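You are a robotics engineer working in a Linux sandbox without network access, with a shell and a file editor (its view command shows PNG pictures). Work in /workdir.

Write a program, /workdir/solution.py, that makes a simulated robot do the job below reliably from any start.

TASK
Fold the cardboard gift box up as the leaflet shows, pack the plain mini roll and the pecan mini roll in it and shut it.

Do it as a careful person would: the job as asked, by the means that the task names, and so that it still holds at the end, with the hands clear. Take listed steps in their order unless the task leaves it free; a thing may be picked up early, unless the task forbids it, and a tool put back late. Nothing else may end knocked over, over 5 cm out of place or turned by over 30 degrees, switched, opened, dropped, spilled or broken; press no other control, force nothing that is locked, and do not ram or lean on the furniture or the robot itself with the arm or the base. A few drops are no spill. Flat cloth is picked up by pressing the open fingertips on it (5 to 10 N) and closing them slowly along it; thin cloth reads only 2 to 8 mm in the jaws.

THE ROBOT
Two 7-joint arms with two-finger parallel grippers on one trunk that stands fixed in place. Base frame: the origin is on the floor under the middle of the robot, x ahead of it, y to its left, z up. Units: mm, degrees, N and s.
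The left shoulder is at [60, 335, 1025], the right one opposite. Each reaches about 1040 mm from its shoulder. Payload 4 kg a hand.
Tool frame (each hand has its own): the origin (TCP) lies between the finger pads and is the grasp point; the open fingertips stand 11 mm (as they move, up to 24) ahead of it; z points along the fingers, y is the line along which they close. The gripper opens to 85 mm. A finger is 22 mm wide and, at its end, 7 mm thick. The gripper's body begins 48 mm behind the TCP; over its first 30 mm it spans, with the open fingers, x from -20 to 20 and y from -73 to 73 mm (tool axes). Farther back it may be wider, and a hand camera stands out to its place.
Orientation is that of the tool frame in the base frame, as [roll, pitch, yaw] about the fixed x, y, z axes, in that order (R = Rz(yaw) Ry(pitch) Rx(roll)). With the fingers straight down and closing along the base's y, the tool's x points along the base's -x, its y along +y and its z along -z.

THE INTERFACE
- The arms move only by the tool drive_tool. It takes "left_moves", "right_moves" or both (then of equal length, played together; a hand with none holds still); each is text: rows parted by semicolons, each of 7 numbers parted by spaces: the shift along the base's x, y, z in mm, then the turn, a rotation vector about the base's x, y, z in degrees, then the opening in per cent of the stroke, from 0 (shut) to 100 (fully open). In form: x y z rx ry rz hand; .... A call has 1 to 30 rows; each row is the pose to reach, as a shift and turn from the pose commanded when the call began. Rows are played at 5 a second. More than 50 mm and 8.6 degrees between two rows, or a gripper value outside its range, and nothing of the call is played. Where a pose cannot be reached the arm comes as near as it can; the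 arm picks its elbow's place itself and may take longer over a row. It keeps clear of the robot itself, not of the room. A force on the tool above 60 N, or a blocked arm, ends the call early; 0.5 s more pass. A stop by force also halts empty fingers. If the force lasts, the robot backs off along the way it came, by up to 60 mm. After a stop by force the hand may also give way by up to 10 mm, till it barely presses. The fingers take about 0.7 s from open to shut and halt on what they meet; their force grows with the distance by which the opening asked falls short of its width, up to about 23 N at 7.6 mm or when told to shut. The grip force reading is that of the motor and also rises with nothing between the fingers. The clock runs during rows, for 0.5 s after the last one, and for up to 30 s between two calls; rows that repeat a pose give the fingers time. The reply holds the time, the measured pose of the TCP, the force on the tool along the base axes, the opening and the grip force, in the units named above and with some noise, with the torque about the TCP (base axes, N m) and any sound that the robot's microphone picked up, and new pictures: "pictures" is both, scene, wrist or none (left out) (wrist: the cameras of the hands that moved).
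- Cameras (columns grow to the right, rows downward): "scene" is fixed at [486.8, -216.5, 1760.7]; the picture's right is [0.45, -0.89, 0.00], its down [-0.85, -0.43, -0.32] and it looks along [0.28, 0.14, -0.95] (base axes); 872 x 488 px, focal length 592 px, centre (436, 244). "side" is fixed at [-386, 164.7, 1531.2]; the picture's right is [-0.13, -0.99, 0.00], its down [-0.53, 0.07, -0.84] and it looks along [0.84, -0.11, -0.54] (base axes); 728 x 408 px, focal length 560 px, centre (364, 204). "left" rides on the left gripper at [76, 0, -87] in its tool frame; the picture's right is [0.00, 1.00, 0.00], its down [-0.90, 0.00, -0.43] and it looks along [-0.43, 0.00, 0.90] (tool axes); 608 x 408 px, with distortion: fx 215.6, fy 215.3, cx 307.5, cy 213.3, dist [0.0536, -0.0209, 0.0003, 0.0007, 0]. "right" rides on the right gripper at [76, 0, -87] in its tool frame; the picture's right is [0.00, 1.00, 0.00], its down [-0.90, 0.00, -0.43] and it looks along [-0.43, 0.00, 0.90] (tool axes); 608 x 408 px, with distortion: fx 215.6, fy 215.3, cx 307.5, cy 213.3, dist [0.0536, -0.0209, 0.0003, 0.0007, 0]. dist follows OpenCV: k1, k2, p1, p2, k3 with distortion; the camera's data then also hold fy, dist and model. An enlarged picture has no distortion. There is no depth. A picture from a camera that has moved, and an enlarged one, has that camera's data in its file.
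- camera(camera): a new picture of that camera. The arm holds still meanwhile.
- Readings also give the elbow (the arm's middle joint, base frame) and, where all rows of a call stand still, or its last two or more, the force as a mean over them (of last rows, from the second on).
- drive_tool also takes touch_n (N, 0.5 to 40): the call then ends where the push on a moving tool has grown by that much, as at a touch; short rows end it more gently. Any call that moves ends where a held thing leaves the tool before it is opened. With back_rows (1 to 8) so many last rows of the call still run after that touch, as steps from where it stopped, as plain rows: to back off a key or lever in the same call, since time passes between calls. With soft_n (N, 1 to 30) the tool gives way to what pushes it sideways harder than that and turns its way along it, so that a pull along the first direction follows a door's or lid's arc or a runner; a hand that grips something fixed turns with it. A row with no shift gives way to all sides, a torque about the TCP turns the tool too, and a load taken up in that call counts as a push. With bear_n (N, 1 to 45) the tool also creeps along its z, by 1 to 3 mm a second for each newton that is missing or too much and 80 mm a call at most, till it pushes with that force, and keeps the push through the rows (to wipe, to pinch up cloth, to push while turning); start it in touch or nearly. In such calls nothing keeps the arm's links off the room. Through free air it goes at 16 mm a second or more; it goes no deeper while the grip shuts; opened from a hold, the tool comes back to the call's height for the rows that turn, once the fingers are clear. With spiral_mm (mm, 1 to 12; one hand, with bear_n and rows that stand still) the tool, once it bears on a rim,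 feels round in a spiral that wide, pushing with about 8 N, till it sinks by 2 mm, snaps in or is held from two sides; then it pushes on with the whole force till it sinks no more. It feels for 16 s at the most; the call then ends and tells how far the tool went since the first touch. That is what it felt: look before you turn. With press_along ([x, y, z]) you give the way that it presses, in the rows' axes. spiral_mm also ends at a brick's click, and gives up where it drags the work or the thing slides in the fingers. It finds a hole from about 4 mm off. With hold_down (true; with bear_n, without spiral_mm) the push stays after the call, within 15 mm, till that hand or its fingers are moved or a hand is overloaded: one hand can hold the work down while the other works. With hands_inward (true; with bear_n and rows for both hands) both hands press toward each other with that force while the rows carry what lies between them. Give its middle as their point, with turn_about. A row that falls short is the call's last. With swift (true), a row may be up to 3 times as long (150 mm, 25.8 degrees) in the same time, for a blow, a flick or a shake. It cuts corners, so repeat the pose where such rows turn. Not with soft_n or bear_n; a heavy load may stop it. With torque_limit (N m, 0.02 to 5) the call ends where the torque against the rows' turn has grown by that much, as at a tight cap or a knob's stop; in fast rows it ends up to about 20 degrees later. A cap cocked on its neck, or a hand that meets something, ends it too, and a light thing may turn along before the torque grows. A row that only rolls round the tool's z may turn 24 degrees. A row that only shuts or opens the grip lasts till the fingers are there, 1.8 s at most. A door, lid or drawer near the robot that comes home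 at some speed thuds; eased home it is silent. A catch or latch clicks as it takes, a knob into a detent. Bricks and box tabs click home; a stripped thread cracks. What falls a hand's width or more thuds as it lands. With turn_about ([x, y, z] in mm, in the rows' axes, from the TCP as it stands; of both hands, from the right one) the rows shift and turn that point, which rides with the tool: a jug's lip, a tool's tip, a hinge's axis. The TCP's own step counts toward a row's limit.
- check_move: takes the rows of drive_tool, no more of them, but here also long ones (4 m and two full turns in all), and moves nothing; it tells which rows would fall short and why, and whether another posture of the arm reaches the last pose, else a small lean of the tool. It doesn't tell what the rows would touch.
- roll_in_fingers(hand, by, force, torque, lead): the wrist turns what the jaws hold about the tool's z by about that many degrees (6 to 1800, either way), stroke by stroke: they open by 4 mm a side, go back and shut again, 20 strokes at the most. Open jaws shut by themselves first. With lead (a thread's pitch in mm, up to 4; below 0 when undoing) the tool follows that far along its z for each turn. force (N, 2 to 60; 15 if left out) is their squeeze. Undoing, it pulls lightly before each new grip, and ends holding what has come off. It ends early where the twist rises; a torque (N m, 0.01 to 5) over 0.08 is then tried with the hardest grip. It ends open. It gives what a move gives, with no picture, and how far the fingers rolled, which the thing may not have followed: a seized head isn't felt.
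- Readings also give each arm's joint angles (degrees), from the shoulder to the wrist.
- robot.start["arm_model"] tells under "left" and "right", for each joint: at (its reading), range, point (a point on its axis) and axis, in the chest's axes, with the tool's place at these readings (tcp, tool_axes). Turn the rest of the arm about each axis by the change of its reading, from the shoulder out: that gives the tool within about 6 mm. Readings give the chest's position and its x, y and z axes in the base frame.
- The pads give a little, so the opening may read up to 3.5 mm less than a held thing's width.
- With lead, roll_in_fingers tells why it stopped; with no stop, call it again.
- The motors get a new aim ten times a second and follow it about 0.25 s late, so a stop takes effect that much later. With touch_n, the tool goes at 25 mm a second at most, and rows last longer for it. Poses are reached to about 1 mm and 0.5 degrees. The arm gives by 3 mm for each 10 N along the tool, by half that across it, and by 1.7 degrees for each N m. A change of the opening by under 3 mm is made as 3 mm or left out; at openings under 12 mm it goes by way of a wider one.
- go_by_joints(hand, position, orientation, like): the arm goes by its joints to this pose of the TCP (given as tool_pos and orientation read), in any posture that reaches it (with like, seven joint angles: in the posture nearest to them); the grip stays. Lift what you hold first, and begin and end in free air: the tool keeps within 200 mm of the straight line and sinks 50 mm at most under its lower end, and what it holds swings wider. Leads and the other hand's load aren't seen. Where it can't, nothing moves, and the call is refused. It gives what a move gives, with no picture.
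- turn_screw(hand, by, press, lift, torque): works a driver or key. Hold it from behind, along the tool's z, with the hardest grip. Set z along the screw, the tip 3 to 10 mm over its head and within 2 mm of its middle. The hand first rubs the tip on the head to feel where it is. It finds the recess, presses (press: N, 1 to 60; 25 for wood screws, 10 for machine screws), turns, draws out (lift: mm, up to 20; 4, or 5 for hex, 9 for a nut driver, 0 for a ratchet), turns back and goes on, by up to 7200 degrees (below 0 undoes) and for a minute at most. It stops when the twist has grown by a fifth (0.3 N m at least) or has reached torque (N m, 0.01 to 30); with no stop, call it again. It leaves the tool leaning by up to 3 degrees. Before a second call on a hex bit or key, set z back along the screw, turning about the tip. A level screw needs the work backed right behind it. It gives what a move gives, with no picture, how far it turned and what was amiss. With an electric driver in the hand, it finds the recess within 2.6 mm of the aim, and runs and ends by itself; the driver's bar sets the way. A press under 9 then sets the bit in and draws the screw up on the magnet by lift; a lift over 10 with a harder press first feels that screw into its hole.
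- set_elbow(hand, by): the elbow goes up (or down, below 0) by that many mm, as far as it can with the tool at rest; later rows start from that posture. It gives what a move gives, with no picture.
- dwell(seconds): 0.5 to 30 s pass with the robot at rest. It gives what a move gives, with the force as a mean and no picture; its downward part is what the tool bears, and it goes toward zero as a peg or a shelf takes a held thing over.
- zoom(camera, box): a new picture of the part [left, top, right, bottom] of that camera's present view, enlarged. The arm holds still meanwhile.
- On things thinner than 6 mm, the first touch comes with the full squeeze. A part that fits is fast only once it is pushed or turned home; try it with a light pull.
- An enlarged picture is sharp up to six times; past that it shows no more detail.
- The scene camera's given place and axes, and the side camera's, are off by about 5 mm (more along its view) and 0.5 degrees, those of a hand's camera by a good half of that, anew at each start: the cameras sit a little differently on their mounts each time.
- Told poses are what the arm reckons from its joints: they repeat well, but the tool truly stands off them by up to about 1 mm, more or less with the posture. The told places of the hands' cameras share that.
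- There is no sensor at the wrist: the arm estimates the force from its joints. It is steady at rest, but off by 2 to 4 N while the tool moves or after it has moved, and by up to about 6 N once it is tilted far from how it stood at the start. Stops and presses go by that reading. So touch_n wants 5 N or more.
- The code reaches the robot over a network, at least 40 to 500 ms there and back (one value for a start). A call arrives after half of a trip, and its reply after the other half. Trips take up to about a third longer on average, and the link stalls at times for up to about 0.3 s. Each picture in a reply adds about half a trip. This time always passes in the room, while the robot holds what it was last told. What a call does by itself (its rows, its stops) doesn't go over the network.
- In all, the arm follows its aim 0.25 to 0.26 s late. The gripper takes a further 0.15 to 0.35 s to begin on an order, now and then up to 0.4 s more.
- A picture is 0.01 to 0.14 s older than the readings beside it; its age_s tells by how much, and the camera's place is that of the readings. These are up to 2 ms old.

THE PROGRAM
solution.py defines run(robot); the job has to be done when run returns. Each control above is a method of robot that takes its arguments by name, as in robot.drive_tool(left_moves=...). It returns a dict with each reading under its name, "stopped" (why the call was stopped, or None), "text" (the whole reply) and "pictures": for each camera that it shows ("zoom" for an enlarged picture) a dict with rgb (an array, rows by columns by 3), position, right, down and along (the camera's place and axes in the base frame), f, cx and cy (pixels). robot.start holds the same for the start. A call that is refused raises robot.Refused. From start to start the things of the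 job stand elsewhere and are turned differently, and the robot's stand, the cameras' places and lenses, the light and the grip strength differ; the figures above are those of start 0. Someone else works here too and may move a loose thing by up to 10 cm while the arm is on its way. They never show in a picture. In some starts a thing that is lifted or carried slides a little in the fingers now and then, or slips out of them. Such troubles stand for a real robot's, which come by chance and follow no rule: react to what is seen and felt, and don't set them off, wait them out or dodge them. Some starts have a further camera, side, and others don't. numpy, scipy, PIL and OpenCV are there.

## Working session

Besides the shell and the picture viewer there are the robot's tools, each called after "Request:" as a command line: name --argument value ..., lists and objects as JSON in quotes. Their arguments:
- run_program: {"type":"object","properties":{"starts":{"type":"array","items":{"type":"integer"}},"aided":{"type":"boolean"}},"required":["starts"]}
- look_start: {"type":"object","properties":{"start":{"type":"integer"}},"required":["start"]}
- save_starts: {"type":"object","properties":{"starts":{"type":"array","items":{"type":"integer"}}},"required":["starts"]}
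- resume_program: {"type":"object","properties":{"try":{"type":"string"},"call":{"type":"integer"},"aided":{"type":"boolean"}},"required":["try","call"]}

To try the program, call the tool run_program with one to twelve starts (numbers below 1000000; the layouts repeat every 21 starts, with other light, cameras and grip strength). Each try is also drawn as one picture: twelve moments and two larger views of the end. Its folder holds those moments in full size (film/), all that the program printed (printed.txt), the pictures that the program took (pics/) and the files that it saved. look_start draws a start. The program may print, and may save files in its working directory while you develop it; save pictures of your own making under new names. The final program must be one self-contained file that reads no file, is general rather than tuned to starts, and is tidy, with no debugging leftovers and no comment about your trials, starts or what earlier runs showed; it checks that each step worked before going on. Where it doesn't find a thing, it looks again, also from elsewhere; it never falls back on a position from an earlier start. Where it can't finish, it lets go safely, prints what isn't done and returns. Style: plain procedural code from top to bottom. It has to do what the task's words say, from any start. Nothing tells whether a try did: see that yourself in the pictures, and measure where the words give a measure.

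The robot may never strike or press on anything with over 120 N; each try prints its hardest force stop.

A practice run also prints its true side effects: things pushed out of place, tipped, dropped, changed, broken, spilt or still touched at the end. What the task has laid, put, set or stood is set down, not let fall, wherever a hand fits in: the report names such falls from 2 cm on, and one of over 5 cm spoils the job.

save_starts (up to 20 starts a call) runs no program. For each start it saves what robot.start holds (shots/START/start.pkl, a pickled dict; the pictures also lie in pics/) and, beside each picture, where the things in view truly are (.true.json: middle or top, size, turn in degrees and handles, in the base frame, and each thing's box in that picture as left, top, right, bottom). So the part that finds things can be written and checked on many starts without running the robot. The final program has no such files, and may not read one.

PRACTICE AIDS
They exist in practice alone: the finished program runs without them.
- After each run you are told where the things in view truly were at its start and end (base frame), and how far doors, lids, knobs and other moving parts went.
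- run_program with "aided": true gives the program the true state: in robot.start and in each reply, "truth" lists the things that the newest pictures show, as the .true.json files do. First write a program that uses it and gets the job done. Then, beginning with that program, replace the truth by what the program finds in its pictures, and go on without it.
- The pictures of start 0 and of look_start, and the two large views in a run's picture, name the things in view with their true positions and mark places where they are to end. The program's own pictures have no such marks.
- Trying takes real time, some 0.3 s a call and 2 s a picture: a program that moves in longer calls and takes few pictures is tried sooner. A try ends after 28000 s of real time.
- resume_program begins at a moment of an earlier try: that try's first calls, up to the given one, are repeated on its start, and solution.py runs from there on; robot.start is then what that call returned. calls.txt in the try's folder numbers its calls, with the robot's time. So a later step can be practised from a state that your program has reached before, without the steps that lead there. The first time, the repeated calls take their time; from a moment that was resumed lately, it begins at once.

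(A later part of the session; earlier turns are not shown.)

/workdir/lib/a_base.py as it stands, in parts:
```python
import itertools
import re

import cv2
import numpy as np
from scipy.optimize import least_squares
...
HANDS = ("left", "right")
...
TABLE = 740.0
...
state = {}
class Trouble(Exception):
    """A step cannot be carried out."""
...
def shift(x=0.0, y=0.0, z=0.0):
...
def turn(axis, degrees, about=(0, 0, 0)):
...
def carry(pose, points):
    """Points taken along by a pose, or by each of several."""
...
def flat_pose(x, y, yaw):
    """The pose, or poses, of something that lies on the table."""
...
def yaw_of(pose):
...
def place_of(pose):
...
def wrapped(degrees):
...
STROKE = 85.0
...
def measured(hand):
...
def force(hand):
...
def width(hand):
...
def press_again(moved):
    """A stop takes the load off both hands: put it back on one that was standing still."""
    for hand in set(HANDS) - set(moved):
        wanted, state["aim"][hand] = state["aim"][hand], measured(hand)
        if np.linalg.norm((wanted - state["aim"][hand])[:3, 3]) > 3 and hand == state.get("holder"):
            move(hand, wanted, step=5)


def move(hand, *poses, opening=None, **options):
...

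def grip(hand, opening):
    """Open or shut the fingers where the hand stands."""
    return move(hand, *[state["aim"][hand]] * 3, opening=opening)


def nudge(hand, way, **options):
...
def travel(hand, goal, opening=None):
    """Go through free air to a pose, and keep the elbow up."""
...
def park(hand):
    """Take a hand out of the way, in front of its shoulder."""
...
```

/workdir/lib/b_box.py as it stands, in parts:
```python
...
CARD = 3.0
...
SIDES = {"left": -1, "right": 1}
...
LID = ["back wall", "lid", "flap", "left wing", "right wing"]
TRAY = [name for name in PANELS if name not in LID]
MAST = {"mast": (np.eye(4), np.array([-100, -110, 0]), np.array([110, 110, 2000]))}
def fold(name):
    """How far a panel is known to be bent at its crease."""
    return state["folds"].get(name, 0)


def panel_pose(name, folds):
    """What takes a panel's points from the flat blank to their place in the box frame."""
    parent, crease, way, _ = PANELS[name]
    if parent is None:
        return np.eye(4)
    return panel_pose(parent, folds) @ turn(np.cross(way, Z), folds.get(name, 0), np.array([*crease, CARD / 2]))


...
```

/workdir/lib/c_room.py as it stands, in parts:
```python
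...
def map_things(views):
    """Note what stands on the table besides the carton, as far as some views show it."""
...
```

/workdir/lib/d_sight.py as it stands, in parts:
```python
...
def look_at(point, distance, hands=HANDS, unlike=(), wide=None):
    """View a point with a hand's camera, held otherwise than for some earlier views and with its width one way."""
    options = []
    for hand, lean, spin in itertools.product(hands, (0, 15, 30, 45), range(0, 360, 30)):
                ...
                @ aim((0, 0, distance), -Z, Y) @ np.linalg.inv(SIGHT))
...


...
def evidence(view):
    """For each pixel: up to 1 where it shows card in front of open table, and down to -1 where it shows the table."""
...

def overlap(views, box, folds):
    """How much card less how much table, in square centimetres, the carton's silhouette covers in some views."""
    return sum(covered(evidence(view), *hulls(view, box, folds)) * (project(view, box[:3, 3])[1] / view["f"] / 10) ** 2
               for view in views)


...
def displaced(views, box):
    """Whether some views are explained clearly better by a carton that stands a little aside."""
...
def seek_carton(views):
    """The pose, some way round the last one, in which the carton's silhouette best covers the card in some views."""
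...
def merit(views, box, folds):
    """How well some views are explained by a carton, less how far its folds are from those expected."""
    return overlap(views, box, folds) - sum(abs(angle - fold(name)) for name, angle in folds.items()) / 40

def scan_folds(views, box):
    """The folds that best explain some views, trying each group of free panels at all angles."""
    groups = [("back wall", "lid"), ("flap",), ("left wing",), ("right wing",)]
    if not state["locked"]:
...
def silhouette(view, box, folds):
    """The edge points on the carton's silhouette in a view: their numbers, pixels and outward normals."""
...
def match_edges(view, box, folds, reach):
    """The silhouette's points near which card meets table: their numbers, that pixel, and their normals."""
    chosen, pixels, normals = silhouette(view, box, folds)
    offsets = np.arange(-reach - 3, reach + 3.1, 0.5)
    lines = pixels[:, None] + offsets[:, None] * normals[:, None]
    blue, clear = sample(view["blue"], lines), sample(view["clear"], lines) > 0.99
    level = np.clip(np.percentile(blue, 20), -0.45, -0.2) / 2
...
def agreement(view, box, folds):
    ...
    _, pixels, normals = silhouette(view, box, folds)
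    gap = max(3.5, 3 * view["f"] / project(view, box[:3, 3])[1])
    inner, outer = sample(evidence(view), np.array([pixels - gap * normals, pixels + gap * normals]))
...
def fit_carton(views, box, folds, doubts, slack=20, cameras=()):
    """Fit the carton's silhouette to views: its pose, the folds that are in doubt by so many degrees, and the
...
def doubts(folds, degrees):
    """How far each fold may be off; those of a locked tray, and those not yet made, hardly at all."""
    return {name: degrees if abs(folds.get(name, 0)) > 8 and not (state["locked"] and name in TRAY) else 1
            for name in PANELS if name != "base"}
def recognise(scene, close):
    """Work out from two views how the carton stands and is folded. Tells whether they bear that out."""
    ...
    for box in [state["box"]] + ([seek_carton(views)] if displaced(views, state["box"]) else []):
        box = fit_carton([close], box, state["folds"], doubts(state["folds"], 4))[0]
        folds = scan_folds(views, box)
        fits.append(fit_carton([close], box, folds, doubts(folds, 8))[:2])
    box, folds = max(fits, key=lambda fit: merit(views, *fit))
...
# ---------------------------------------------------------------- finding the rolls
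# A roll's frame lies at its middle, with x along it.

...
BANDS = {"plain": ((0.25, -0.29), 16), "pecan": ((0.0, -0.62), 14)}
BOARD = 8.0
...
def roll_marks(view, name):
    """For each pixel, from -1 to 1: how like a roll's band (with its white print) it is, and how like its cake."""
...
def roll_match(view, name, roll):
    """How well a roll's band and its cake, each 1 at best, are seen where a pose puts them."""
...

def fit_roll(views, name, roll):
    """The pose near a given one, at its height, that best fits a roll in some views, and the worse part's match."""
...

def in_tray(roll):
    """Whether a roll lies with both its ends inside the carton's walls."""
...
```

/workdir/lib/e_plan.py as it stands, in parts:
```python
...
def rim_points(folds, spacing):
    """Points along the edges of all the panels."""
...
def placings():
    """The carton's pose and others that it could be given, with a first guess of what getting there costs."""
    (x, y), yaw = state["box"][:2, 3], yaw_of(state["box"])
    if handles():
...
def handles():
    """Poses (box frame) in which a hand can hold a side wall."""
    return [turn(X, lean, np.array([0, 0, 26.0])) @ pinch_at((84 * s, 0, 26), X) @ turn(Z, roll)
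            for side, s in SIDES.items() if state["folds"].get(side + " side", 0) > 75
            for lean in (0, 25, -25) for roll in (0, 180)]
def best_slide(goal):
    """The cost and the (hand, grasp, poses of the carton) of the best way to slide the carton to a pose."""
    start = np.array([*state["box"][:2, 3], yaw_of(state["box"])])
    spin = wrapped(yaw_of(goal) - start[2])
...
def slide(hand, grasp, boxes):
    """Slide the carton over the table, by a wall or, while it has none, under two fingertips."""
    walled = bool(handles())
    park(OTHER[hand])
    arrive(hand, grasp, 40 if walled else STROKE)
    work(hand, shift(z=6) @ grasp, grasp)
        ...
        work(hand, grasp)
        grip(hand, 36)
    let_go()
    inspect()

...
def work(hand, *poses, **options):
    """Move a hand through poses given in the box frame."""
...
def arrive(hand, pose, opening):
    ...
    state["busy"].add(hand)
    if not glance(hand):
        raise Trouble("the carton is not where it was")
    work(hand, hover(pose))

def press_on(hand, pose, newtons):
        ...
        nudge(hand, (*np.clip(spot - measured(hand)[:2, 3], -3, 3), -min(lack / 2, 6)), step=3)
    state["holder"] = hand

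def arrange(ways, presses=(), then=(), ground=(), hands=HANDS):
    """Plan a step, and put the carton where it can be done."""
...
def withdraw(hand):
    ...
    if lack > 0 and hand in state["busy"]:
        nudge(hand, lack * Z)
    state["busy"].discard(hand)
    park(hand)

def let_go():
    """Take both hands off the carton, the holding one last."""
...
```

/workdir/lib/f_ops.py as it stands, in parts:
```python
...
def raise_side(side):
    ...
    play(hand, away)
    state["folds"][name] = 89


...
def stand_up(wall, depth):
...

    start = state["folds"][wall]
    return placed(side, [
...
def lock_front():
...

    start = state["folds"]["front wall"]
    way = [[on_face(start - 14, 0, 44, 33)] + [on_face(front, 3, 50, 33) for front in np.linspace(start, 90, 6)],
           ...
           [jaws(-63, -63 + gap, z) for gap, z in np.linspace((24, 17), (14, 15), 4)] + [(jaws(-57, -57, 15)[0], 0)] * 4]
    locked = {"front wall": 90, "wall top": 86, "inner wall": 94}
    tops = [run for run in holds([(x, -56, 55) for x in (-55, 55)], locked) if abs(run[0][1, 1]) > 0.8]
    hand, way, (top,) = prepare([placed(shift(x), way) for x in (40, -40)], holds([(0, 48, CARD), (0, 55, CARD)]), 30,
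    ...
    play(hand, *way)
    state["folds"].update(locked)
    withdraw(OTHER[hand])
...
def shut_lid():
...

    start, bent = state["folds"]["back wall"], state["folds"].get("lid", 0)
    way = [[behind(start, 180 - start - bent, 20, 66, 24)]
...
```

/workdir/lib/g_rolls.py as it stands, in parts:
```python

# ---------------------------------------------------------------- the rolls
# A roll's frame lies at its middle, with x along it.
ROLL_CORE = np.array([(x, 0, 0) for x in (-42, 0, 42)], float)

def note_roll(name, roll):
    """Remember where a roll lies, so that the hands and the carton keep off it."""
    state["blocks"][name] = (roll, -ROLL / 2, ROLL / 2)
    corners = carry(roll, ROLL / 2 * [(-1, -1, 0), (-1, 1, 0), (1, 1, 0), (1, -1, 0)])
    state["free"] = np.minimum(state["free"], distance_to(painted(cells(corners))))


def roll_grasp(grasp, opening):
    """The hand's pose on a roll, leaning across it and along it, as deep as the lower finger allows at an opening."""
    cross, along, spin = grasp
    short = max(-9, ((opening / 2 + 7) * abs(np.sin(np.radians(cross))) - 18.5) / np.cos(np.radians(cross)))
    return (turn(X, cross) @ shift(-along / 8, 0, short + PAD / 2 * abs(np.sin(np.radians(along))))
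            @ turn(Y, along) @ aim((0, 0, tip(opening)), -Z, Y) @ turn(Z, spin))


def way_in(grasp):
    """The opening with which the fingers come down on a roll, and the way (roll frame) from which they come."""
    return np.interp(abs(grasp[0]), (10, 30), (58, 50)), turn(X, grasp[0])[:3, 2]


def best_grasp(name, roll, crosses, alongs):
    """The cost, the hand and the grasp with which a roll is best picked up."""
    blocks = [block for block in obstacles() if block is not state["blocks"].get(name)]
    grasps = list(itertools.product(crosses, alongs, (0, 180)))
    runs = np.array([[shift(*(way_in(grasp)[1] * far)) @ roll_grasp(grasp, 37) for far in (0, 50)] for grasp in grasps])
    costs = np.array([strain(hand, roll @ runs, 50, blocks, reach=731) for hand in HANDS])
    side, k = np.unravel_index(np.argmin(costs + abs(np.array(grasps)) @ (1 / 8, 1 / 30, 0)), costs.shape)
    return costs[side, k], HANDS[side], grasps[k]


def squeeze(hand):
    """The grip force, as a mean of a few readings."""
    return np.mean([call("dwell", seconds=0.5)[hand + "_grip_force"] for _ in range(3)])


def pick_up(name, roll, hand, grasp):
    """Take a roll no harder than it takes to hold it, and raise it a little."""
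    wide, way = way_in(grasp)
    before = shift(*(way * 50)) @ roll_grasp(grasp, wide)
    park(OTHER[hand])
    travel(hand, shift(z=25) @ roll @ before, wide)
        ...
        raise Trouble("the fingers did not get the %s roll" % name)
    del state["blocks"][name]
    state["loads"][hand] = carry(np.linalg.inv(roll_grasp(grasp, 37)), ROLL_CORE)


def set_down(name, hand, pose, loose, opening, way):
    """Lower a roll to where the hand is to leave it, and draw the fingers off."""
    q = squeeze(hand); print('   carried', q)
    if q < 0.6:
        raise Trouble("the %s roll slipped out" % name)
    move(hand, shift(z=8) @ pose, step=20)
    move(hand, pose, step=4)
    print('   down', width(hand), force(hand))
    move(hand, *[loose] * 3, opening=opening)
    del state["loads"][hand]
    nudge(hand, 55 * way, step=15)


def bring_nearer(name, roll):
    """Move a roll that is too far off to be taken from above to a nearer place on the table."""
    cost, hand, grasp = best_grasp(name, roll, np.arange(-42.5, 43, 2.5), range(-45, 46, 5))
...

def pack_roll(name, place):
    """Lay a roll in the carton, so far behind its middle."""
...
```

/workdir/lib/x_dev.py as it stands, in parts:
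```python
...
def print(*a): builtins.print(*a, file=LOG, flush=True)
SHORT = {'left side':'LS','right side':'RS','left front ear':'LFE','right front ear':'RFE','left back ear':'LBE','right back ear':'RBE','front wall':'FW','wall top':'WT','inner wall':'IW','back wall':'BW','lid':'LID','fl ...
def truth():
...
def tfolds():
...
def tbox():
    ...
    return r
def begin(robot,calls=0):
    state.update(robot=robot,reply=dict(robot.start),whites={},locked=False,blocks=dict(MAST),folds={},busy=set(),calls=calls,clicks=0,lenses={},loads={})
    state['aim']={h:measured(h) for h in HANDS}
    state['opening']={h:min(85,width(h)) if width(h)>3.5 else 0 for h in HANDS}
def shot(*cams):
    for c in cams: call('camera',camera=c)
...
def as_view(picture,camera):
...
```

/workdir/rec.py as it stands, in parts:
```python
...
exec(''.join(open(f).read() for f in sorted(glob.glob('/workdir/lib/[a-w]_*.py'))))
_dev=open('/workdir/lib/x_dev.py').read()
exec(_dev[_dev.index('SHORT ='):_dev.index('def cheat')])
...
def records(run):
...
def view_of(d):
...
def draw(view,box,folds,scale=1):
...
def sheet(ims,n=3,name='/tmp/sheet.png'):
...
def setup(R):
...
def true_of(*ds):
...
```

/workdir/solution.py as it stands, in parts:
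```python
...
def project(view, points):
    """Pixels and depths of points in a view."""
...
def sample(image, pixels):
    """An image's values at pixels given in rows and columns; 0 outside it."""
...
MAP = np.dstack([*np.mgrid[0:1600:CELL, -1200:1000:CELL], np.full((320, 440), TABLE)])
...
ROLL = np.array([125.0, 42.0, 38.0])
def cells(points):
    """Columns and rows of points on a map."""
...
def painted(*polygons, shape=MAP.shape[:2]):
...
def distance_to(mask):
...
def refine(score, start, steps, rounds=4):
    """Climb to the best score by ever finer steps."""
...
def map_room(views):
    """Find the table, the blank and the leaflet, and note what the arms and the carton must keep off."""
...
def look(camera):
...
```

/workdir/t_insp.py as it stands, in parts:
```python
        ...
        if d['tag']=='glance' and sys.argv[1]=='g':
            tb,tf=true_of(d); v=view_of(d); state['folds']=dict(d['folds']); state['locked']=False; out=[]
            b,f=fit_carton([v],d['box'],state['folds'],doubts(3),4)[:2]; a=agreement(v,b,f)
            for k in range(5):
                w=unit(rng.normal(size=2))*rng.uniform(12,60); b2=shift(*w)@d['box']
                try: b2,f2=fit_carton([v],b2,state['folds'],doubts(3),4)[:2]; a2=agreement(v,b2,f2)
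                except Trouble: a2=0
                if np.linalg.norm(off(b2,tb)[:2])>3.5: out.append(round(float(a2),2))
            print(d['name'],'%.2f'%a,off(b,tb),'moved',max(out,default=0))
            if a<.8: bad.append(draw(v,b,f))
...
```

```bash
cd /workdir; python - <<'E'
def edit(path,*pairs):
    s=open(path).read()
    for a,b in pairs:
        assert a in s,(path,a)
        s=s.replace(a,b)
    open(path,'w').write(s)
def cut(path,a,b,new):
    s=open(path).read(); i=s.index(a); j=s.index(b,i) if b else len(s)
    open(path,'w').write(s[:i]+new+s[j:])
open('/workdir/ed.py','w').write('''def edit(path,*pairs):
    s=open(path).read()
    for a,b in pairs:
        assert a in s,(path,a)
        s=s.replace(a,b)
    open(path,'w').write(s)
def cut(path,a,b,new):
    s=open(path).read(); i=s.index(a); j=s.index(b,i) if b else len(s)
    open(path,'w').write(s[:i]+new+s[j:])
''')

edit('lib/a_base.py',('import itertools\nimport re\n','import itertools\nimport re\nfrom collections import Counter\nfrom contextlib import suppress\n'),('state.get("holder")','state["holder"]'))
edit('lib/b_box.py',('def panel_pose(','''def locked(folds):
    """Whether the front wall is rolled over the ears and holds the tray together."""
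    return folds.get("front wall", 0) > 80 and folds.get("wall top", 0) > 60


def panel_pose('''))
cut('lib/d_sight.py','    groups = [("back wall", "lid")','        options =','''    groups = [("back wall", "lid"), ("flap",), ("left wing",), ("right wing",), ("front wall", "inner wall")]
    tray = [("wall top", "inner wall")] + [(name,) for name in TRAY if "side" in name or "ear" in name]
    folds = state["folds"]
    for group in groups + tray:
        if group in tray and locked(folds):
            break
''')
edit('lib/d_sight.py',('not (state["locked"] and name in TRAY)','not (locked(folds) and name in TRAY)'))
cut('lib/d_sight.py','def fit_roll','def in_tray','''def fit_roll(view, name, roll, height):
    """The pose, near a given one and so high over the table, that best fits a roll in a view."""
    def posed(place):
        return shift(z=height + ROLL[2] / 2) @ flat_pose(*place)

    return posed(refine(lambda place: roll_match(view, name, posed(place)).sum(), place_of(roll), (4, 4, 4))[1])


def spot_roll(view, name):
    """The pose of a roll that a view shows anywhere on the table, or None."""
    band, cake = (cv2.blur(sample(mark, project(view, MAP + ROLL[2] * Z)[0]), (3, 3)) for mark in roll_marks(view, name))
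    spots = MAP[(band > 0) & (distance_to(cake > 0.2) < 30) & (state["inside"] > 0)][:1500]
    if not len(spots):
        return None
    poses = np.concatenate([flat_pose(*spots[:, :2].T, yaw) for yaw in range(0, 180, 10)])
    middle, *ends = (sample(mark, cells(carry(poses, [(x, y, 0) for x in places for y in (-9, 0, 9)]))).mean(1)
                     for mark, places in ((band, (-6, 6)), (cake, (-50, -38, -26)), (cake, (26, 38, 50))))
    roll = fit_roll(view, name, poses[np.argmax(middle + np.min(ends, 0) + np.mean(ends, 0))], BOARD)
    beside = carry(roll, [(x, y, -ROLL[2] / 2) for x in range(-50, 51, 10) for y in (-27, 27)])
    if in_tray(roll):
        roll = fit_roll(view, name, roll, CARD)
    elif np.mean(sample(view["blue"], project(view, beside)[0][None]) < -0.2) < 0.75:
        roll = fit_roll(view, name, roll, 0)
    return roll if (roll_match(view, name, roll) > (0.35, 0.08)).all() else None


''')
s=open('lib/d_sight.py').read()
s+='''

def note_roll(name, roll):
    """Remember where a roll lies: in the carton, or where the hands and the carton have to keep off it."""
    state["blocks"].pop(name, None)
    state["packed"].pop(name, None)
    if in_tray(roll):
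        state["packed"][name] = np.linalg.inv(state["box"]) @ roll
    else:
        state["blocks"][name] = (roll, -ROLL / 2, ROLL / 2)
        corners = carry(roll, ROLL / 2 * [(-1, -1, 0), (-1, 1, 0), (1, 1, 0), (1, -1, 0)])
        state["free"] = np.minimum(state["free"], distance_to(painted(MAP.shape, cells(corners))))


def map_rolls(views):
    """Note each roll as the first of some views that shows it has it."""
    for name in BANDS:
        for view in views:
            roll = spot_roll(view, name)
            if roll is not None:
                note_roll(name, roll)
                break


# ---------------------------------------------------------------- keeping track

def table_views():
    """Views of the table, one after another: from the fixed cameras, and then from the hands."""
    let_go()
    for camera in sorted(set(state["robot"].start["pictures"]) - set(HANDS)):
        yield look(camera)
    for x, y in itertools.product((500, 800), (-150, 200, -500)):
        with suppress(Trouble):
            yield look_at(np.array([x, y, TABLE]), 450)


def calibrate():
    """Learn from views of the flat blank how the cameras really sit. Tells whether the views agree."""
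    views = []
    for hand in HANDS:
        own = []
        for distance in (300, 230, 230):
            with suppress(Trouble):
                own.append(look_at(carry(state["box"], (0, 45, 0)), distance, [hand], own))
        park(hand)
        views += own
    state["box"] = seek_carton(views)
    box, _, views, errors = fit_carton([*views, look("scene")], state["box"], {}, {}, cameras=(*HANDS, "scene"))
    if min(agreement(view, box, {}) for view in views) < 0.75:
        return False
    state.update(box=box, lenses=errors)
    return True


def survey():
    """Map the room, and set the cameras right."""
    map_room([as_view(picture, camera) for camera, picture in state["robot"].start["pictures"].items()])
    for _ in range(3):
        views = []
        for view in table_views():
            views.append(view)
            if map_room(views):
                map_rolls(views)
                if calibrate():
                    return
                break
    raise Trouble("the flat blank is not to be found")


def inspect():
    """With the hands off it, find out how the carton stands and is folded, and where the other things are."""
    closes = []
    for _ in range(4):
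        let_go()
        scene = look("scene")
        box = seek_carton([scene]) if displaced([scene], state["box"]) else state["box"]
        rim = rim_points(state["folds"], 30)
        closes.append(look_at(carry(box, (rim.min(0) + rim.max(0)) / 2), 300, unlike=closes[-1:], wide=box[:3, 1]))
        if recognise(scene, closes[-1]):
            map_things([scene])
            map_rolls([closes[-1], scene] if locked(state["folds"]) else [scene])
            return
    raise Trouble("the carton is not to be recognised")


def glance(hand):
    """Correct the carton's pose by a hand's camera, and make sure that it has not been moved."""
    views = [look(hand), look("scene")]
    box = fit_carton(views[:1], state["box"], state["folds"], doubts(state["folds"], 3), slack=4)[0]
    if displaced(views, box):
        raise Trouble("the carton is not where it was")
    state["box"] = box


def find_roll(name):
    """Look for a roll from afar and then from close by."""
    for view in table_views():
        roll = spot_roll(view, name)
        if roll is not None:
            roll = spot_roll(look_at(roll[:3, 3], 230), name)
        if roll is not None:
            note_roll(name, roll)
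            return roll
    raise Trouble("the %s roll is not to be found" % name)


def check_roll(name, roll, hand):
    """A roll's pose as the hand over it sees it, if it has not been moved."""
    view = look(hand)
    seen = fit_roll(view, name, roll, roll[2, 3] - TABLE - ROLL[2] / 2)
    if (roll_match(view, name, seen) < (0.3, 0.05)).any() or np.linalg.norm(place_of(seen) - place_of(roll)) > 14:
        raise Trouble("the %s roll is not where it was" % name)
    return seen
'''
s=s.replace("np.linalg.norm(place_of(seen) - place_of(roll)) > 14","np.linalg.norm(place_of(np.linalg.inv(roll) @ seen)) > 14")
open('lib/d_sight.py','w').write(s)

edit('lib/e_plan.py',('''    if not glance(hand):
        raise Trouble("the carton is not where it was")
''','''    glance(hand)
'''),('''    walled = bool(handles())
''','''    walled, opening = bool(handles()), 18 if locked(state["folds"]) else 38
'''),('40 if walled else STROKE','opening if walled else STROKE'),('''        grip(hand, 36)
    let_go()
''','''        grip(hand, opening)
'''),
('start = np.array([*state["box"][:2, 3], yaw_of(state["box"])])','start = place_of(state["box"])'),
('''(x, y), yaw = state["box"][:2, 3], yaw_of(state["box"])''','''x, y, yaw = place_of(state["box"])'''),
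('state["folds"].get(side + " side", 0)','fold(side + " side")'),
('''        nudge(hand, lack * Z)
    state["busy"].discard(hand)
''','''        with suppress(Trouble):
            nudge(hand, lack * Z)
    state["busy"].discard(hand)
    if hand == state["holder"]:
        state["holder"] = None
'''),('state.get("holder")','state["holder"]'))

edit('lib/f_ops.py',('state["folds"].get(name, 0)','fold(name)'),('''    state["folds"][name] = 89
''','''    state["folds"].update({name: 87, name.replace("side", "front ear"): -12, name.replace("side", "back ear"): -12})
'''),('start = state["folds"][wall]','start = fold(wall)'),('start = state["folds"]["front wall"]','start = fold("front wall")'),
('state["folds"]["back wall"], state["folds"].get("lid", 0)','fold("back wall"), fold("lid")'),
('locked = {"front wall": 90','rolled = {"front wall": 90'),('(-55, 55)], locked)','(-55, 55)], rolled)'),('update(locked)','update(rolled)'))

cut('lib/g_rolls.py','# A roll\'s frame','def roll_grasp','\n')
edit('lib/g_rolls.py',('# ---------------------------------------------------------------- the rolls','# ---------------------------------------------------------------- packing'),
('''carry(np.linalg.inv(roll_grasp(grasp, 37)), ROLL_CORE)''','''np.linalg.inv(roll_grasp(grasp, 37))'''),
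('''    del state["blocks"][name]
''','''    del state["blocks"][name]
'''))
cut('lib/g_rolls.py','def set_down','def bring_nearer','''def set_down(name, hand, pose, loose, opening, way):
    """Lower a roll to where the hand is to leave it, and draw the fingers off."""
    q = squeeze(hand); print('   carried', q)
    if q < 0.6:
        del state["loads"][hand]
        raise Trouble("the %s roll slipped out" % name)
    move(hand, shift(z=8) @ pose, step=20)
    move(hand, pose, step=4)
    print('   down', width(hand), force(hand))
    move(hand, *[loose] * 3, opening=opening)
    del state["loads"][hand]
    nudge(hand, 55 * way, step=15)


''')
cut('lib/g_rolls.py','def pack_roll',None,'''def pack_roll(name):
    """Lay a roll in the carton: at the back or, if the other one lies there, at the front."""
    for _ in range(3):
        roll = find_roll(name)
        if name in state["packed"]:
            return
        cost, hand, grasp = best_grasp(name, roll, (0, -10, 10), range(-30, 31, 15))
        if cost < 4:
            break
        bring_nearer(name, roll)
    else:
        raise Trouble("the %s roll does not come within reach" % name)
    print('DIRECT', hand, cost, grasp)
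    place = -18 if any(other[1, 3] > 5 for other in state["packed"].values()) else 35
    ways = [[[(shift(0, y, z) @ turn(Z, spin) @ roll_grasp(grasp, 37), 42)
              for y, z in ((-25, 95), (place, 95), (place, CARD + 20))]] for spin in (0, 180)]
    (before, over, down), = [[pose for pose, _ in stroke] for stroke in arrange(ways, hands=[hand])["way"]]
    origin = pick_up(name, roll, hand, grasp)
    try:
        nudge(hand, 58 * Z, step=15)
        travel(hand, state["box"] @ before)
        glance(hand)
    except Trouble:
        travel(hand, shift(z=68) @ origin)
        set_down(name, hand, origin, origin, 50, Z)
        raise
    work(hand, over, step=20)
    set_down(name, hand, *[state["box"] @ down] * 2, 43, Z)
''')
edit('lib/g_rolls.py',('''np.linalg.inv(roll_grasp(grasp, 37))
''','''np.linalg.inv(roll_grasp(grasp, 37))
    return roll @ roll_grasp(grasp, 37)
'''),('"""Take a roll no harder than it takes to hold it, and raise it a little."""','"""Take a roll no harder than it takes to hold it, and raise it a little. Tells where the hand took it."""'))

open('lib/h_main.py','w').write('''

# ---------------------------------------------------------------- the job

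def steps_left():
    """What the carton, as it was last seen, still needs, in the leaflet's order: words, a function, its arguments."""
    steps = [(fold(side + " side") > 70, "raise the %s side" % side, raise_side, side) for side in SIDES]
    steps += [(fold("%s %s ear" % (side, end)) > 65, "turn in the %s %s ear" % (side, end), fold_ear, side, end)
              for end in ("front", "back") for side in SIDES]
    steps += [(fold("front wall") > 12, "raise the front wall", start_strip, "front wall"),
              (fold("inner wall") > 30, "bend the inner wall", crease_end, "front wall", 20, 20),
              (locked(state["folds"]), "lock the front wall", lock_front),
              (fold("back wall") > 12, "raise the back wall", start_strip, "back wall")]
    steps += [(fold(side + " wing") > 70, "fold in the %s wing" % side, fold_wing, side) for side in SIDES]
    steps += [(fold("flap") > 40, "fold in the flap", crease_end, "back wall", 22, 35)]
    steps += [(name in state["packed"], "pack the %s roll" % name, pack_roll, name) for name in BANDS]
    steps += [(min(map(fold, LID)) > 72 and fold("back wall") + fold("lid") > 168, "shut the lid", shut_lid)]
    return [step for done, *step in steps if not done]


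def back_off():
    """After a step has gone wrong, open the fingers where they stand and draw them back."""
    for hand in sorted(state["busy"], key=lambda hand: hand == state["holder"]):
        state["aim"][hand] = measured(hand)
        with suppress(Trouble):
            if hand != state["holder"]:
                grip(hand, min(STROKE, width(hand) + 12))
            state["loads"].pop(hand, None)
            nudge(hand, -30 * state["aim"][hand][:3, 2], step=10)


def begin(robot):
    state.clear()
    state.update(robot=robot, reply=dict(robot.start), clicks=0, busy=set(), holder=None, loads={},
                 lenses={}, whites={}, blocks=dict(MAST), folds={}, packed={})
    state["aim"] = {hand: measured(hand) for hand in HANDS}
    state["opening"] = {hand: min(STROKE, width(hand)) for hand in HANDS}


def fold_and_pack():
    """Take the first step that is still needed and look at what came of it, until none is left."""
    attempts = Counter()
    while steps_left():
        words, step, *arguments = steps_left()[0]
        attempts[words] += 1
        if attempts[words] > 4:
            raise Trouble("the hands cannot " + words)
        try:
            step(*arguments)
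        except Trouble as trouble:
            print("Could not %s: %s." % (words, trouble))
            back_off()
        inspect()


def run(robot):
    begin(robot)
    try:
        survey()
        fold_and_pack()
    except (Trouble, robot.Refused) as trouble:
        print("Giving up: %s. Not done: %s." % (trouble, "; ".join(step[0] for step in steps_left())))
        with suppress(robot.Refused):
            back_off()
    with suppress(Trouble, robot.Refused):
        let_go()
''')

s=open('lib/x_dev.py').read()
i=s.index('def begin'); j=s.index('def shot')
s=s[:i]+'''_begin=begin
def begin(robot,calls=0):
    _begin(robot); state['calls']=calls; state['record']=True; state['tag']='start'
    state['opening']={h:min(85,width(h)) if width(h)>3.5 else 0 for h in HANDS}
'''+s[j:]
s+='''
def off(box):
    if '' not in truth(): return None
    t=tbox(); return np.r_[carry(np.linalg.inv(t),box[:3,3])[:2],wrapped(yaw_of(box)-yaw_of(t))]
def rolloff(name,r):
    t=truth().get(name+' mini roll')
    if not t: return None
    T=shift(z=t['centre'][2]-740)@flat_pose(*t['centre'][:2],t['yaw']); return np.r_[carry(np.linalg.inv(T),r[:3,3]),(yaw_of(r)-t['yaw']+90)%180-90,t['tilt']]
def tagged(name,after):
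    f=globals()[name]
    def g(*a):
        state['tag']=name; r=f(*a); after(r,*a); return r
    globals()[name]=g
def keep():
    pickle.dump({k:v for k,v in state.items() if k not in('robot','reply')},open('s%04d.pkl'%state['calls'],'wb'))
def seen(r):
    tf=tfolds()
    print('SEEN #%d'%state['calls'],place_of(state['box']).round(),off(state['box']),' '.join('%s %.0f/%.0f'%(SHORT[n],fold(n),tf.get(n,-99)) for n in SHORT if abs(fold(n)-tf.get(n,fold(n)))>4 or abs(fold(n)-state.setdefault('shown',{}).get(n,0))>6),
          *[(n,place_of(p).round()) for n,p in state['packed'].items()]); state['shown']=dict(state['folds']); keep()
    if steps_left(): print('==',steps_left()[0][0])
tagged('inspect',seen); tagged('survey',seen)
tagged('calibrate',lambda r:print('CAL',r,state['lenses']))
tagged('glance',lambda r,h:print('  glance',h[0],off(state['box'])))
tagged('find_roll',lambda r,n:print('  find',n,place_of(r).round(),r[2,3],rolloff(n,r)))
tagged('check_roll',lambda r,n,*a:print('  check',n,rolloff(n,r)))
_agreement=agreement
def agreement(*a):
    r=_agreement(*a)
    if r<.88: print('  agreement %.2f'%r,a[0]['camera'])
    return r
def resume(robot,run,calls):
    """carry on from a saved state of an earlier try"""
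    begin(robot,calls); aim_,op=state['aim'],state['opening']
    state.update(pickle.load(open('/workdir/runs/%s/s%04d.pkl'%(run,calls),'rb'))); state.update(aim=aim_,opening=op)
'''
open('lib/x_dev.py','w').write(s)
E
mv lib/y_cheat.py old/y_cheat_aided.py
cat > mk.sh <<'E'
#!/bin/bash
# usage: mk.sh [main.py] : development build
cd /workdir; cat lib/[a-w]_*.py lib/x_dev.py $1 > solution.py; python -m pyflakes solution.py 2>/dev/null | grep -v redefinition; python -c "import solution"
E
./mk.sh; sed -i "s/reset():\n//; s/whites={},locked=False/whites={},packed={},holder=None,busy=set()/" rec.py
python - <<'E'
import re
s=open('/workdir/t_insp.py').read()
s=re.sub(r"            state\['locked'\]=d.*\n","",s).replace(" state['locked']=False;","").replace("doubts(3)","doubts(state['folds'],3)")
s=s.replace("; a=agreement(v,b,f)\n","; a=agreement(v,b,f); dis=displaced([v],b)\n").replace("a2=agreement(v,b2,f2)","a2=float(not displaced([v],b2))").replace("'moved',max(out,default=0))","dis,'missed',sum(out))")
open('/workdir/t_insp.py','w').write(s)
E
(python t_insp.py g 083_start3 083_start12 | awk '{printf "%s%s", $0, (NR%2?" | ":"\n")}') & python t_insp.py m 083_start3 083_start12 > /tmp/m.txt; wait; echo; cat /tmp/m.txt
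```

```text
room True [-1.1 -1.  -0.4] {'left': array([ 0.3, -3. , -1.2,  0.1, -0.2,  0.1]), 'right': array([-2.5,  2.2,  4.6,  0.1, -0.3, -0.1]), 'scene': array([ 2.1,  0.2,  3.6,  0. , -0.6, -0.1])} | 
room True [-1.1 -1.  -0.4] {'left': array([ 0.3, -3. , -1.2,  0.1, -0.2,  0.1]), 'right': array([-2.5,  2.2,  4.6,  0.1, -0.3, -0.1]), 'scene': array([ 2.1,  0.2,  3.6,  0. , -0.6, -0.1])}
0071_left True 0.92 0.98 [-1.7 -0.6  0.1] LBE -0/-10 LFE -0/-10 5.0s
0100_left True 0.93 0.91 [-2.3 -1.5  0.1] RFE -0/-14 RBE 0/-14 4.5s
0125_left True 0.99 0.99 [-2.1 -1.5  0.1]  4.8s
0150_left True 0.99 0.99 [-2.2 -1.2 -0. ]  4.7s
0166_left True 0.98 0.99 [-2.5 -1.4  0.2]  5.8s
0188_left True 0.98 0.99 [-2.4 -1.3  0.1]  5.9s
0213_left True 0.98 0.99 [-2.5 -1.5  0.2]  5.7s
0227_left True 0.98 0.99 [-2.4 -1.9 -0. ] IW 9/1 5.5s
0253_left True 0.98 0.99 [-2.6 -1.5  0.3]  5.8s
0268_left True 0.98 0.98 [-2.  -2.4  0.4]  5.8s
0322_left False 0.53 0.58 [ -2.6 -36.   -0.1] IW 94/71 WT 86/34 FW 90/41 4.8s
0337_left True 0.99 0.99 [-2.5  0.2  0.1]  6.1s
0350_left True 0.98 0.99 [-2.8 -2.1  0.3] IW 101/52 WT 35/30 FW 40/37 LID 6/1 6.1s
0366_left True 0.98 0.99 [ 1.6 -3.5 -0.2] FW 40/37 6.0s
room True [ 0.  -1.8  0.1] {'left': array([-0.1,  2.3,  1.2,  0. , -0. , -0.1]), 'right': array([ 2.9,  1.1, -4.4, -0.2, -0.2, -0.1]), 'scene': array([ 0.2, -0.4,  1.9, -0.1, -0.1,  0.1])}
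0073_left True 0.90 0.94 [-0.2 -2.5  0. ] LBE -0/-13 LFE -0/-13 6.0s
0103_left True 0.92 0.92 [-0.3 -2.7  0.2] RBE 0/-13 RFE 0/-13 6.2s
0129_left True 0.98 0.96 [-0.1 -3.1 -0. ]  5.9s
0156_left True 0.99 0.97 [ 0.5 -2.7  0.1]  6.2s
0185_left True 0.99 0.99 [ 0.  -3.2  0. ]  5.7s
0214_left True 0.99 0.99 [ 0.  -3.4 -0. ]  6.0s
0232_left True 0.98 0.99 [ 0.5 -3.5  0.1]  6.0s
0250_left True 0.99 0.99 [ 0.8 -3.   0.3]  6.2s
0264_left True 0.99 0.99 [ 0.9 -2.1  0.2]  5.8s
0290_left True 0.99 0.97 [ 1.5 -2.   0.3]  5.8s
0333_left True 0.99 0.99 [ 0.8 -1.2  0.3] WT 86/82 5.2s
0347_left True 0.99 0.99 [ 1.4 -1.1  0. ]  5.5s
0364_left True 0.99 0.99 [ 1.1 -0.8 -0.1]  4.7s
0403_right True 0.99 0.99 [ 0.5 -1.5  0.5]  4.8s
0419_left True 0.98 0.99 [ 1.  -0.2  0.3]  4.9sTraceback (most recent call last):
  File "/workdir/t_insp.py", line 18, in <module>
    try: b2,f2=fit_carton([v],b2,state['folds'],doubts(state['folds'],3),4)[:2]; a2=float(not displaced([v],b2))
               ~~~~~~~~~~^^^^^^^^^^^^^^^^^^^^^^^^^^^^^^^^^^^^^^^^^^^^^^^^^^
  File "<string>", line 815, in fit_carton
  File "<string>", line 778, in match_edges
    return _quantile_unchecked(
        a, q, axis, out, overwrite_input, method, keepdims, weights)
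    return _ureduce(a,
                    func=_quantile_ureduce_func,
    ...<5 lines>...
                    overwrite_input=overwrite_input,
                    method=method)
    r = func(a, **kwargs)
    result = _quantile(arr,
                       quantiles=q,
    ...<2 lines>...
                       out=out,
                       weights=wgt)
    slices_having_nans = np.isnan(arr[-1, ...])
                                  ~~~^^^^^^^^^
IndexError: index -1 is out of bounds for axis 0 with size 0
```

```bash
cd /workdir; df -h . | tail -1; python - <<'E'
from ed import *
edit('lib/d_sight.py',('''    chosen, pixels, normals = silhouette(view, box, folds)
    offsets =''','''    chosen, pixels, normals = silhouette(view, box, folds)
    if not len(chosen):
        return chosen, pixels, normals
    offsets ='''),('(300, 230, 230)','(340, 250, 180)'),
('''        box = fit_carton([close], box, state["folds"], doubts(state["folds"], 4))[0]
        folds = scan_folds(views, box)
''','''        box = fit_carton([close], box, state["folds"], doubts(state["folds"], 4), slack=4)[0]
        folds = scan_folds(views, box)
'''))
E
(python t_insp.py g 083_start3 083_start12 | awk '{printf "%s%s", $0, (NR%2?" | ":"\n")}') & python t_insp.py i 083_start3 083_start11 > /tmp/m.txt; wait; echo; tail -n +10 /tmp/m.txt | cut -c1-150
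```

```text
/dev/vda        252G  2.2G   79G   3% /
room True [-1.1 -1.  -0.4] {'left': array([ 0.3, -3. , -1.2,  0.1, -0.2,  0.1]), 'right': array([-2.5,  2.2,  4.6,  0.1, -0.3, -0.1]), 'scene': array([ 2.1,  0.2,  3.6,  0. , -0.6, -0.1])} | 0045_right 0.97 [-0.2 -0.3  0.1] True missed 0.0
0053_left 0.94 [-1.3  1.2  0.3] True missed 0.0 | 0075_right 0.96 [ 0.7 -1.6  0.2] True missed 0.0
0082_left 0.98 [-1.   0.8 -0. ] False missed 0.0 | 0104_right 0.98 [ 0.3 -1.7  0.1] False missed 0.0
0111_left 0.97 [-1.6 -1.3 -0.3] True missed 0.0 | 0129_right 0.98 [ 0.7 -1.5  0.2] False missed 1.0
0136_left 0.92 [-0.4 -0.  -0.4] False missed 0.0 | 0153_left 0.93 [-1.9 -2.3 -0.1] False missed 0.0
0168_left 0.98 [ 0.  -1.5  0.3] False missed 1.0 | 0174_right 0.96 [ 0.3 -1.1 -0. ] True missed 0.0
0191_left 0.83 [-0.4  0.2 -0.1] False missed 1.0 | 0198_right 0.93 [ 2.3 -0.6  0. ] False missed 0.0
0215_left 0.98 [-1.5 -1.3  0.1] False missed 0.0 | 0231_right 0.94 [1.6 0.9 0.3] True missed 0.0
0237_left 0.98 [-1.5 -1.1  0.2] False missed 1.0 | 0256_left 0.97 [-1.9 -2.   0.4] True missed 0.0
0272_right 0.97 [ 0.4 -0.4  0.5] True missed 0.0 | 0279_left 0.96 [-1.1 -0.4 -0.4] False missed 0.0
0293_right 0.00 [ 0.2  2.7 -0.2] True missed 3.0 | 0325_left 0.97 [-1.7 -2.1  0.4] False missed 0.0
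0339_left 0.98 [-1.4 -0.8  0. ] False missed 0.0 | 0353_left 0.98 [-1.4  0.5  0.2] False missed 0.0
0371_right 0.96 [-0.4 -1.5 -0.2] True missed 0.0 | 0377_left 0.91 [ 0.6 -1.6 -0.1] False missed 0.0
room True [ 0.  -1.8  0.1] {'left': array([-0.1,  2.3,  1.2,  0. , -0. , -0.1]), 'right': array([ 2.9,  1.1, -4.4, -0.2, -0.2, -0.1]), 'scene': array([ 0.2, -0.4,  1.9, -0.1, -0.1,  0.1])} | 0048_left 0.98 [-0.5 -2.   0.1] True missed 0.0
0054_right 0.95 [-0.7  0.3  0.3] True missed 0.0 | 0079_right 0.94 [ 0.6 -0.2 -0. ] False missed 0.0
0085_left 0.97 [ 0.9 -1.8 -0. ] True missed 1.0 | 0107_left 0.95 [-0.4 -1.4  0.4] True missed 0.0
0113_right 0.85 [-1.5 -0.1  0.2] False missed 0.0 | 0134_right 0.97 [ 0.6  0.  -0.1] True missed 0.0
0140_left 0.79 [ 0.3 -2.5 -0. ] False missed 0.0 | 0161_right 0.92 [-0.5 -0.3 -0.3] True missed 0.0
0168_left 0.97 [ 0.  -2.3 -0. ] True missed 0.0 | 0190_right 0.92 [ 0.1 -0.6 -0.3] True missed 0.0
0198_left 0.96 [ 0.2 -1.9 -0.1] False missed 0.0 | 0219_left 0.97 [-0.4 -0.9  0.2] True missed 0.0
0237_right 0.98 [-0.8 -2.3  0.1] False missed 0.0 | 0252_left 0.98 [ 0.6 -0.7  0.4] False missed 0.0
0267_left 0.92 [0.8 0.2 0.2] True missed 0.0 | 0273_right 0.98 [-1.  0.  0.] False missed 0.0
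0293_left 0.95 [0.8 0.1 0.2] True missed 0.0 | 0299_right 0.97 [-1.  -1.9  0. ] False missed 0.0
0314_left 0.96 [ 1.6 -0.8 -0. ] True missed 0.0 | 0335_left 0.97 [ 0.5 -0.7  0.3] False missed 0.0
0351_left 0.98 [ 0.9 -0.6  0.2] False missed 0.0 | 0370_right 0.98 [-1.5  0.9 -0.1] False missed 0.0
0376_left 0.97 [ 0.9 -0.9  0.1] False missed 0.0 | 0408_left 0.98 [0.4 0.6 0.1] False missed 0.0
0423_right 0.98 [-0.7 -1.1  0.2] False missed 0.0 | 0429_left 0.98 [ 0.6 -1.3 -0. ] False missed 0.0

0253_left True 0.98 0.99 [-2.6 -1.5  0.3]  2.2s
0268_left True 0.98 0.98 [-2.  -2.4  0.4]  2.2s
0322_left False 0.53 0.58 [ -2.6 -35.8   0.1] IW 94/71 WT 86/34 FW 90/41 5.1s
0337_left True 0.99 0.99 [-2.4  0.3  0.1]  2.0s
0350_left True 0.99 0.99 [-2.9 -2.1  0.2] IW 101/52 WT 35/30 FW 40/37 LID 6/1 6.0s
0366_left True 0.98 0.99 [ 1.6 -3.5 -0.2] FW 40/37 2.2s
room True [-0.4 -0.5 -0.2] {'left': array([ 0.3, -0.9, -1.8, -0.1, -0.2, -0.1]), 'right': array([ 3.8,  0.5,  8.2,  0.2, -0.1, -0. ]), 'scene': array(
0058_right True 0.96 0.97 [-0.4 -0.9 -0.4] LBE 0/-12 LS 81/85 LFE -0/-12 2.1s
0075_right True 0.98 0.99 [ 0.1 -0.9 -0.1]  2.1s
0101_right True 0.99 0.98 [-0.2 -1.  -0.3] RS 20/12 2.2s
0127_right True 0.99 0.99 [ 0.2 -1.5 -0.2]  2.1s
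```

```bash
cd /workdir; cat > /tmp/a.py <<'E'
exec(open('/workdir/rec.py').read())
R=list(records('083_start3')); setup(R); ims=[]
for d in R:
    if d['tag']=='glance' and d['name'][:4] in ('0045','0053','0075','0111','0174','0231'):
        v=view_of(d); state['folds']=dict(d['folds']); b=d['box']
        sc=[overlap([v],flat_pose(*p),state['folds']) for p in place_of(b)+NEIGHBOURS*(12,12,4)]
        print(d['name'],'%.0f %.0f'%(sc[13],max(sc)),NEIGHBOURS[np.argmax(sc)],project(v,b[:3,3])[1])
        im=draw(v,b,state['folds']); e=evidence(v); im[...,1]=np.clip(im[...,1]+e*50,0,255); ims.append(im)
sheet([cv2.resize(i,None,fx=.7,fy=.7) for i in ims],3)
E
python /tmp/a.py
```

```text
room True [-1.1 -1.  -0.4] {'left': array([ 0.3, -3. , -1.2,  0.1, -0.2,  0.1]), 'right': array([-2.5,  2.2,  4.6,  0.1, -0.3, -0.1]), 'scene': array([ 2.1,  0.2,  3.6,  0. , -0.6, -0.1])}
0045_right 786 847 [ 0  1 -1] 181.88341062675434
0053_left 590 626 [ 1 -1  1] 172.46112567765928
0075_right 632 673 [ 0  1 -1] 192.99314212473013
0111_left 398 427 [0 1 0] 172.10239689768193
0174_right 341 351 [ 0 -1  0] 165.15186804850782
0231_right 536 591 [ 1  1 -1] 203.82271489400395
```

View /tmp/sheet.png

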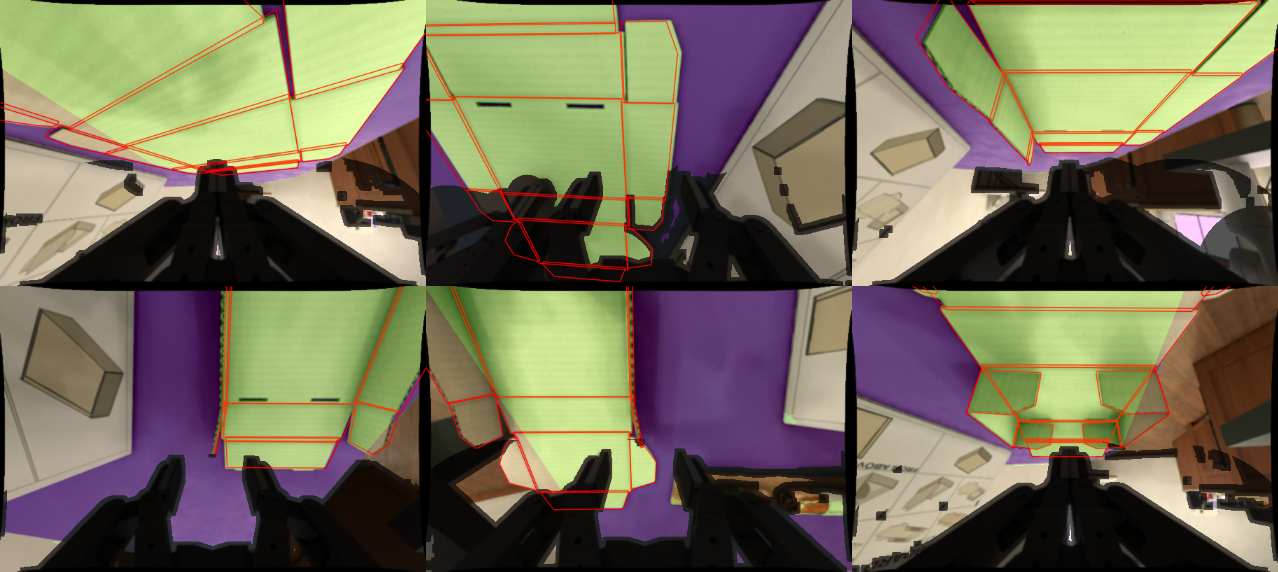

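```bash
cd /workdir; python - <<'E'
from ed import *
edit('lib/d_sight.py',('''* (project(view, box[:3, 3])[1] / view["f"] / 10) ** 2''','''* (grain(view) / 10) ** 2'''),
('''def overlap(''','''def grain(view):
    """About how many millimetres of the table a pixel spans."""
    return (view["position"][2] - TABLE) / view["f"]


def overlap('''),('''max(3.5, 3 * view["f"] / project(view, box[:3, 3])[1])''','''max(3.5, 3 / grain(view))'''),
('''* (grain(view) / 10) ** 2
               for view in views)''','''* (grain(view) / 10) ** 2 for view in views)'''))
E
(python t_insp.py g 083_start3 083_start12 | grep -v "False missed 0") & python t_insp.py i 083_start3 083_start11 > /tmp/m.txt; wait; echo; tail -n +10 /tmp/m.txt | cut -c1-150; ./mk.sh
```

```text
room True [-1.1 -1.  -0.4] {'left': array([ 0.3, -3. , -1.2,  0.1, -0.2,  0.1]), 'right': array([-2.5,  2.2,  4.6,  0.1, -0.3, -0.1]), 'scene': array([ 2.1,  0.2,  3.6,  0. , -0.6, -0.1])}
0045_right 0.88 [-0.2 -0.3  0.1] False missed 3.0
0053_left 0.94 [-1.3  1.2  0.3] False missed 1.0
0129_right 0.98 [ 0.7 -1.5  0.2] False missed 1.0
0168_left 0.98 [ 0.  -1.5  0.3] False missed 1.0
0174_right 0.96 [ 0.3 -1.1 -0. ] False missed 1.0
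0191_left 0.94 [-0.4  0.2 -0.1] False missed 1.0
0231_right 0.95 [1.6 0.9 0.3] False missed 2.0
0237_left 0.98 [-1.5 -1.1  0.2] False missed 1.0
0293_right 0.00 [ 0.2  2.7 -0.2] False missed 5.0
room True [ 0.  -1.8  0.1] {'left': array([-0.1,  2.3,  1.2,  0. , -0. , -0.1]), 'right': array([ 2.9,  1.1, -4.4, -0.2, -0.2, -0.1]), 'scene': array([ 0.2, -0.4,  1.9, -0.1, -0.1,  0.1])}
0048_left 0.94 [-0.5 -2.   0.1] False missed 1.0
0107_left 0.91 [-0.4 -1.4  0.4] False missed 1.0
0134_right 0.97 [ 0.6  0.  -0.1] False missed 2.0
0161_right 0.97 [-0.5 -0.3 -0.3] False missed 3.0
0190_right 0.97 [ 0.1 -0.6 -0.3] False missed 3.0

0253_left True 0.98 0.99 [-2.6 -1.5  0.3]  2.1s
0268_left True 0.98 0.98 [-2.  -2.4  0.4]  2.3s
0322_left False 0.53 0.58 [ -2.6 -35.8   0.1] IW 94/71 WT 86/34 FW 90/41 5.2s
0337_left True 0.99 0.99 [-2.4  0.3  0.1]  2.3s
0350_left True 0.99 0.99 [-2.9 -2.1  0.2] IW 101/52 WT 35/30 FW 40/37 LID 6/1 6.5s
0366_left True 0.98 0.99 [ 1.6 -3.5 -0.2] FW 40/37 2.2s
room True [-0.4 -0.5 -0.2] {'left': array([ 0.3, -0.9, -1.8, -0.1, -0.2, -0.1]), 'right': array([ 3.8,  0.5,  8.2,  0.2, -0.1, -0. ]), 'scene': array(
0058_right True 0.96 0.97 [-0.4 -0.9 -0.4] LBE 0/-12 LS 81/85 LFE -0/-12 2.2s
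0075_right True 0.98 0.99 [ 0.1 -0.9 -0.1]  2.3s
0101_right True 0.99 0.98 [-0.2 -1.  -0.3] RS 20/12 2.2s
0127_right True 0.99 0.99 [ 0.2 -1.5 -0.2]  2.1s
```

```bash
cd /workdir; cat > /tmp/a.py <<'E'
exec(open('/workdir/rec.py').read())
R=list(records('083_start3')); setup(R); ims=[]
i=[k for k,d in enumerate(R) if d['name']=='0322_left'][0]; d=R[i]
V=[view_of(R[i-1]),view_of(d)]; state['folds']=dict(d['folds']); state['box']=d['box']; tb,tf=true_of(R[i-1],d)
print(off(d['box'],tb),d['folds'])
for box in (d['box'],seek_carton(V),tb):
    f=scan_folds(V,box); b,f2=fit_carton(V[1:],box,f,doubts(f,8))[:2]; print(off(box,tb),off(b,tb),merit(V,b,f2),{SHORT[n]:round(a) for n,a in f2.items()})
    ims.append(draw(V[1],b,f2,.65))
print(merit(V,tb,tf)); sheet(ims,3)
E
python /tmp/a.py
```

```text
room True [-1.1 -1.  -0.4] {'left': array([ 0.3, -3. , -1.2,  0.1, -0.2,  0.1]), 'right': array([-2.5,  2.2,  4.6,  0.1, -0.3, -0.1]), 'scene': array([ 2.1,  0.2,  3.6,  0. , -0.6, -0.1])}
[ -3.9 -76.6   3.1] {'right front ear': 87.3, 'right side': 86.0, 'front wall': 90, 'wall top': 86, 'inner wall': 94, 'right back ear': 87.5, 'back wall': -0.2, 'left front ear': 87.4, 'left side': 85.5, 'right wing': 0.2, 'flap': 0.0, 'lid': -0.0, 'left back ear': 87.4}
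[ -3.9 -76.6   3.1] [  3.3 -75.7   6.8] 672.987315653354 {'RFE': 87, 'RS': 86, 'FW': 100, 'WT': 86, 'IW': 90, 'RBE': 88, 'BW': 0, 'LFE': 87, 'LS': 86, 'RW': 0, 'FL': 0, 'LID': 0, 'LBE': 87, 'LW': 99}
[ -2.8 -34.1  -2.2] [ -2.4 -35.9  -0.1] 885.9496465504707 {'RFE': 87, 'RS': 86, 'FW': 90, 'WT': 86, 'IW': 94, 'RBE': 88, 'BW': 6, 'LFE': 87, 'LS': 85, 'RW': 0, 'FL': 0, 'LID': 0, 'LBE': 87, 'LW': 52}
[0. 0. 0.] [-2.6 -2.5  0. ] 940.8752686051373 {'RFE': 88, 'RS': 86, 'FW': 18, 'WT': 79, 'IW': 33, 'RBE': 88, 'BW': 0, 'LFE': 88, 'LS': 86, 'RW': 0, 'FL': 0, 'LID': 0, 'LBE': 87, 'LW': 0}
938.3416332593426
```

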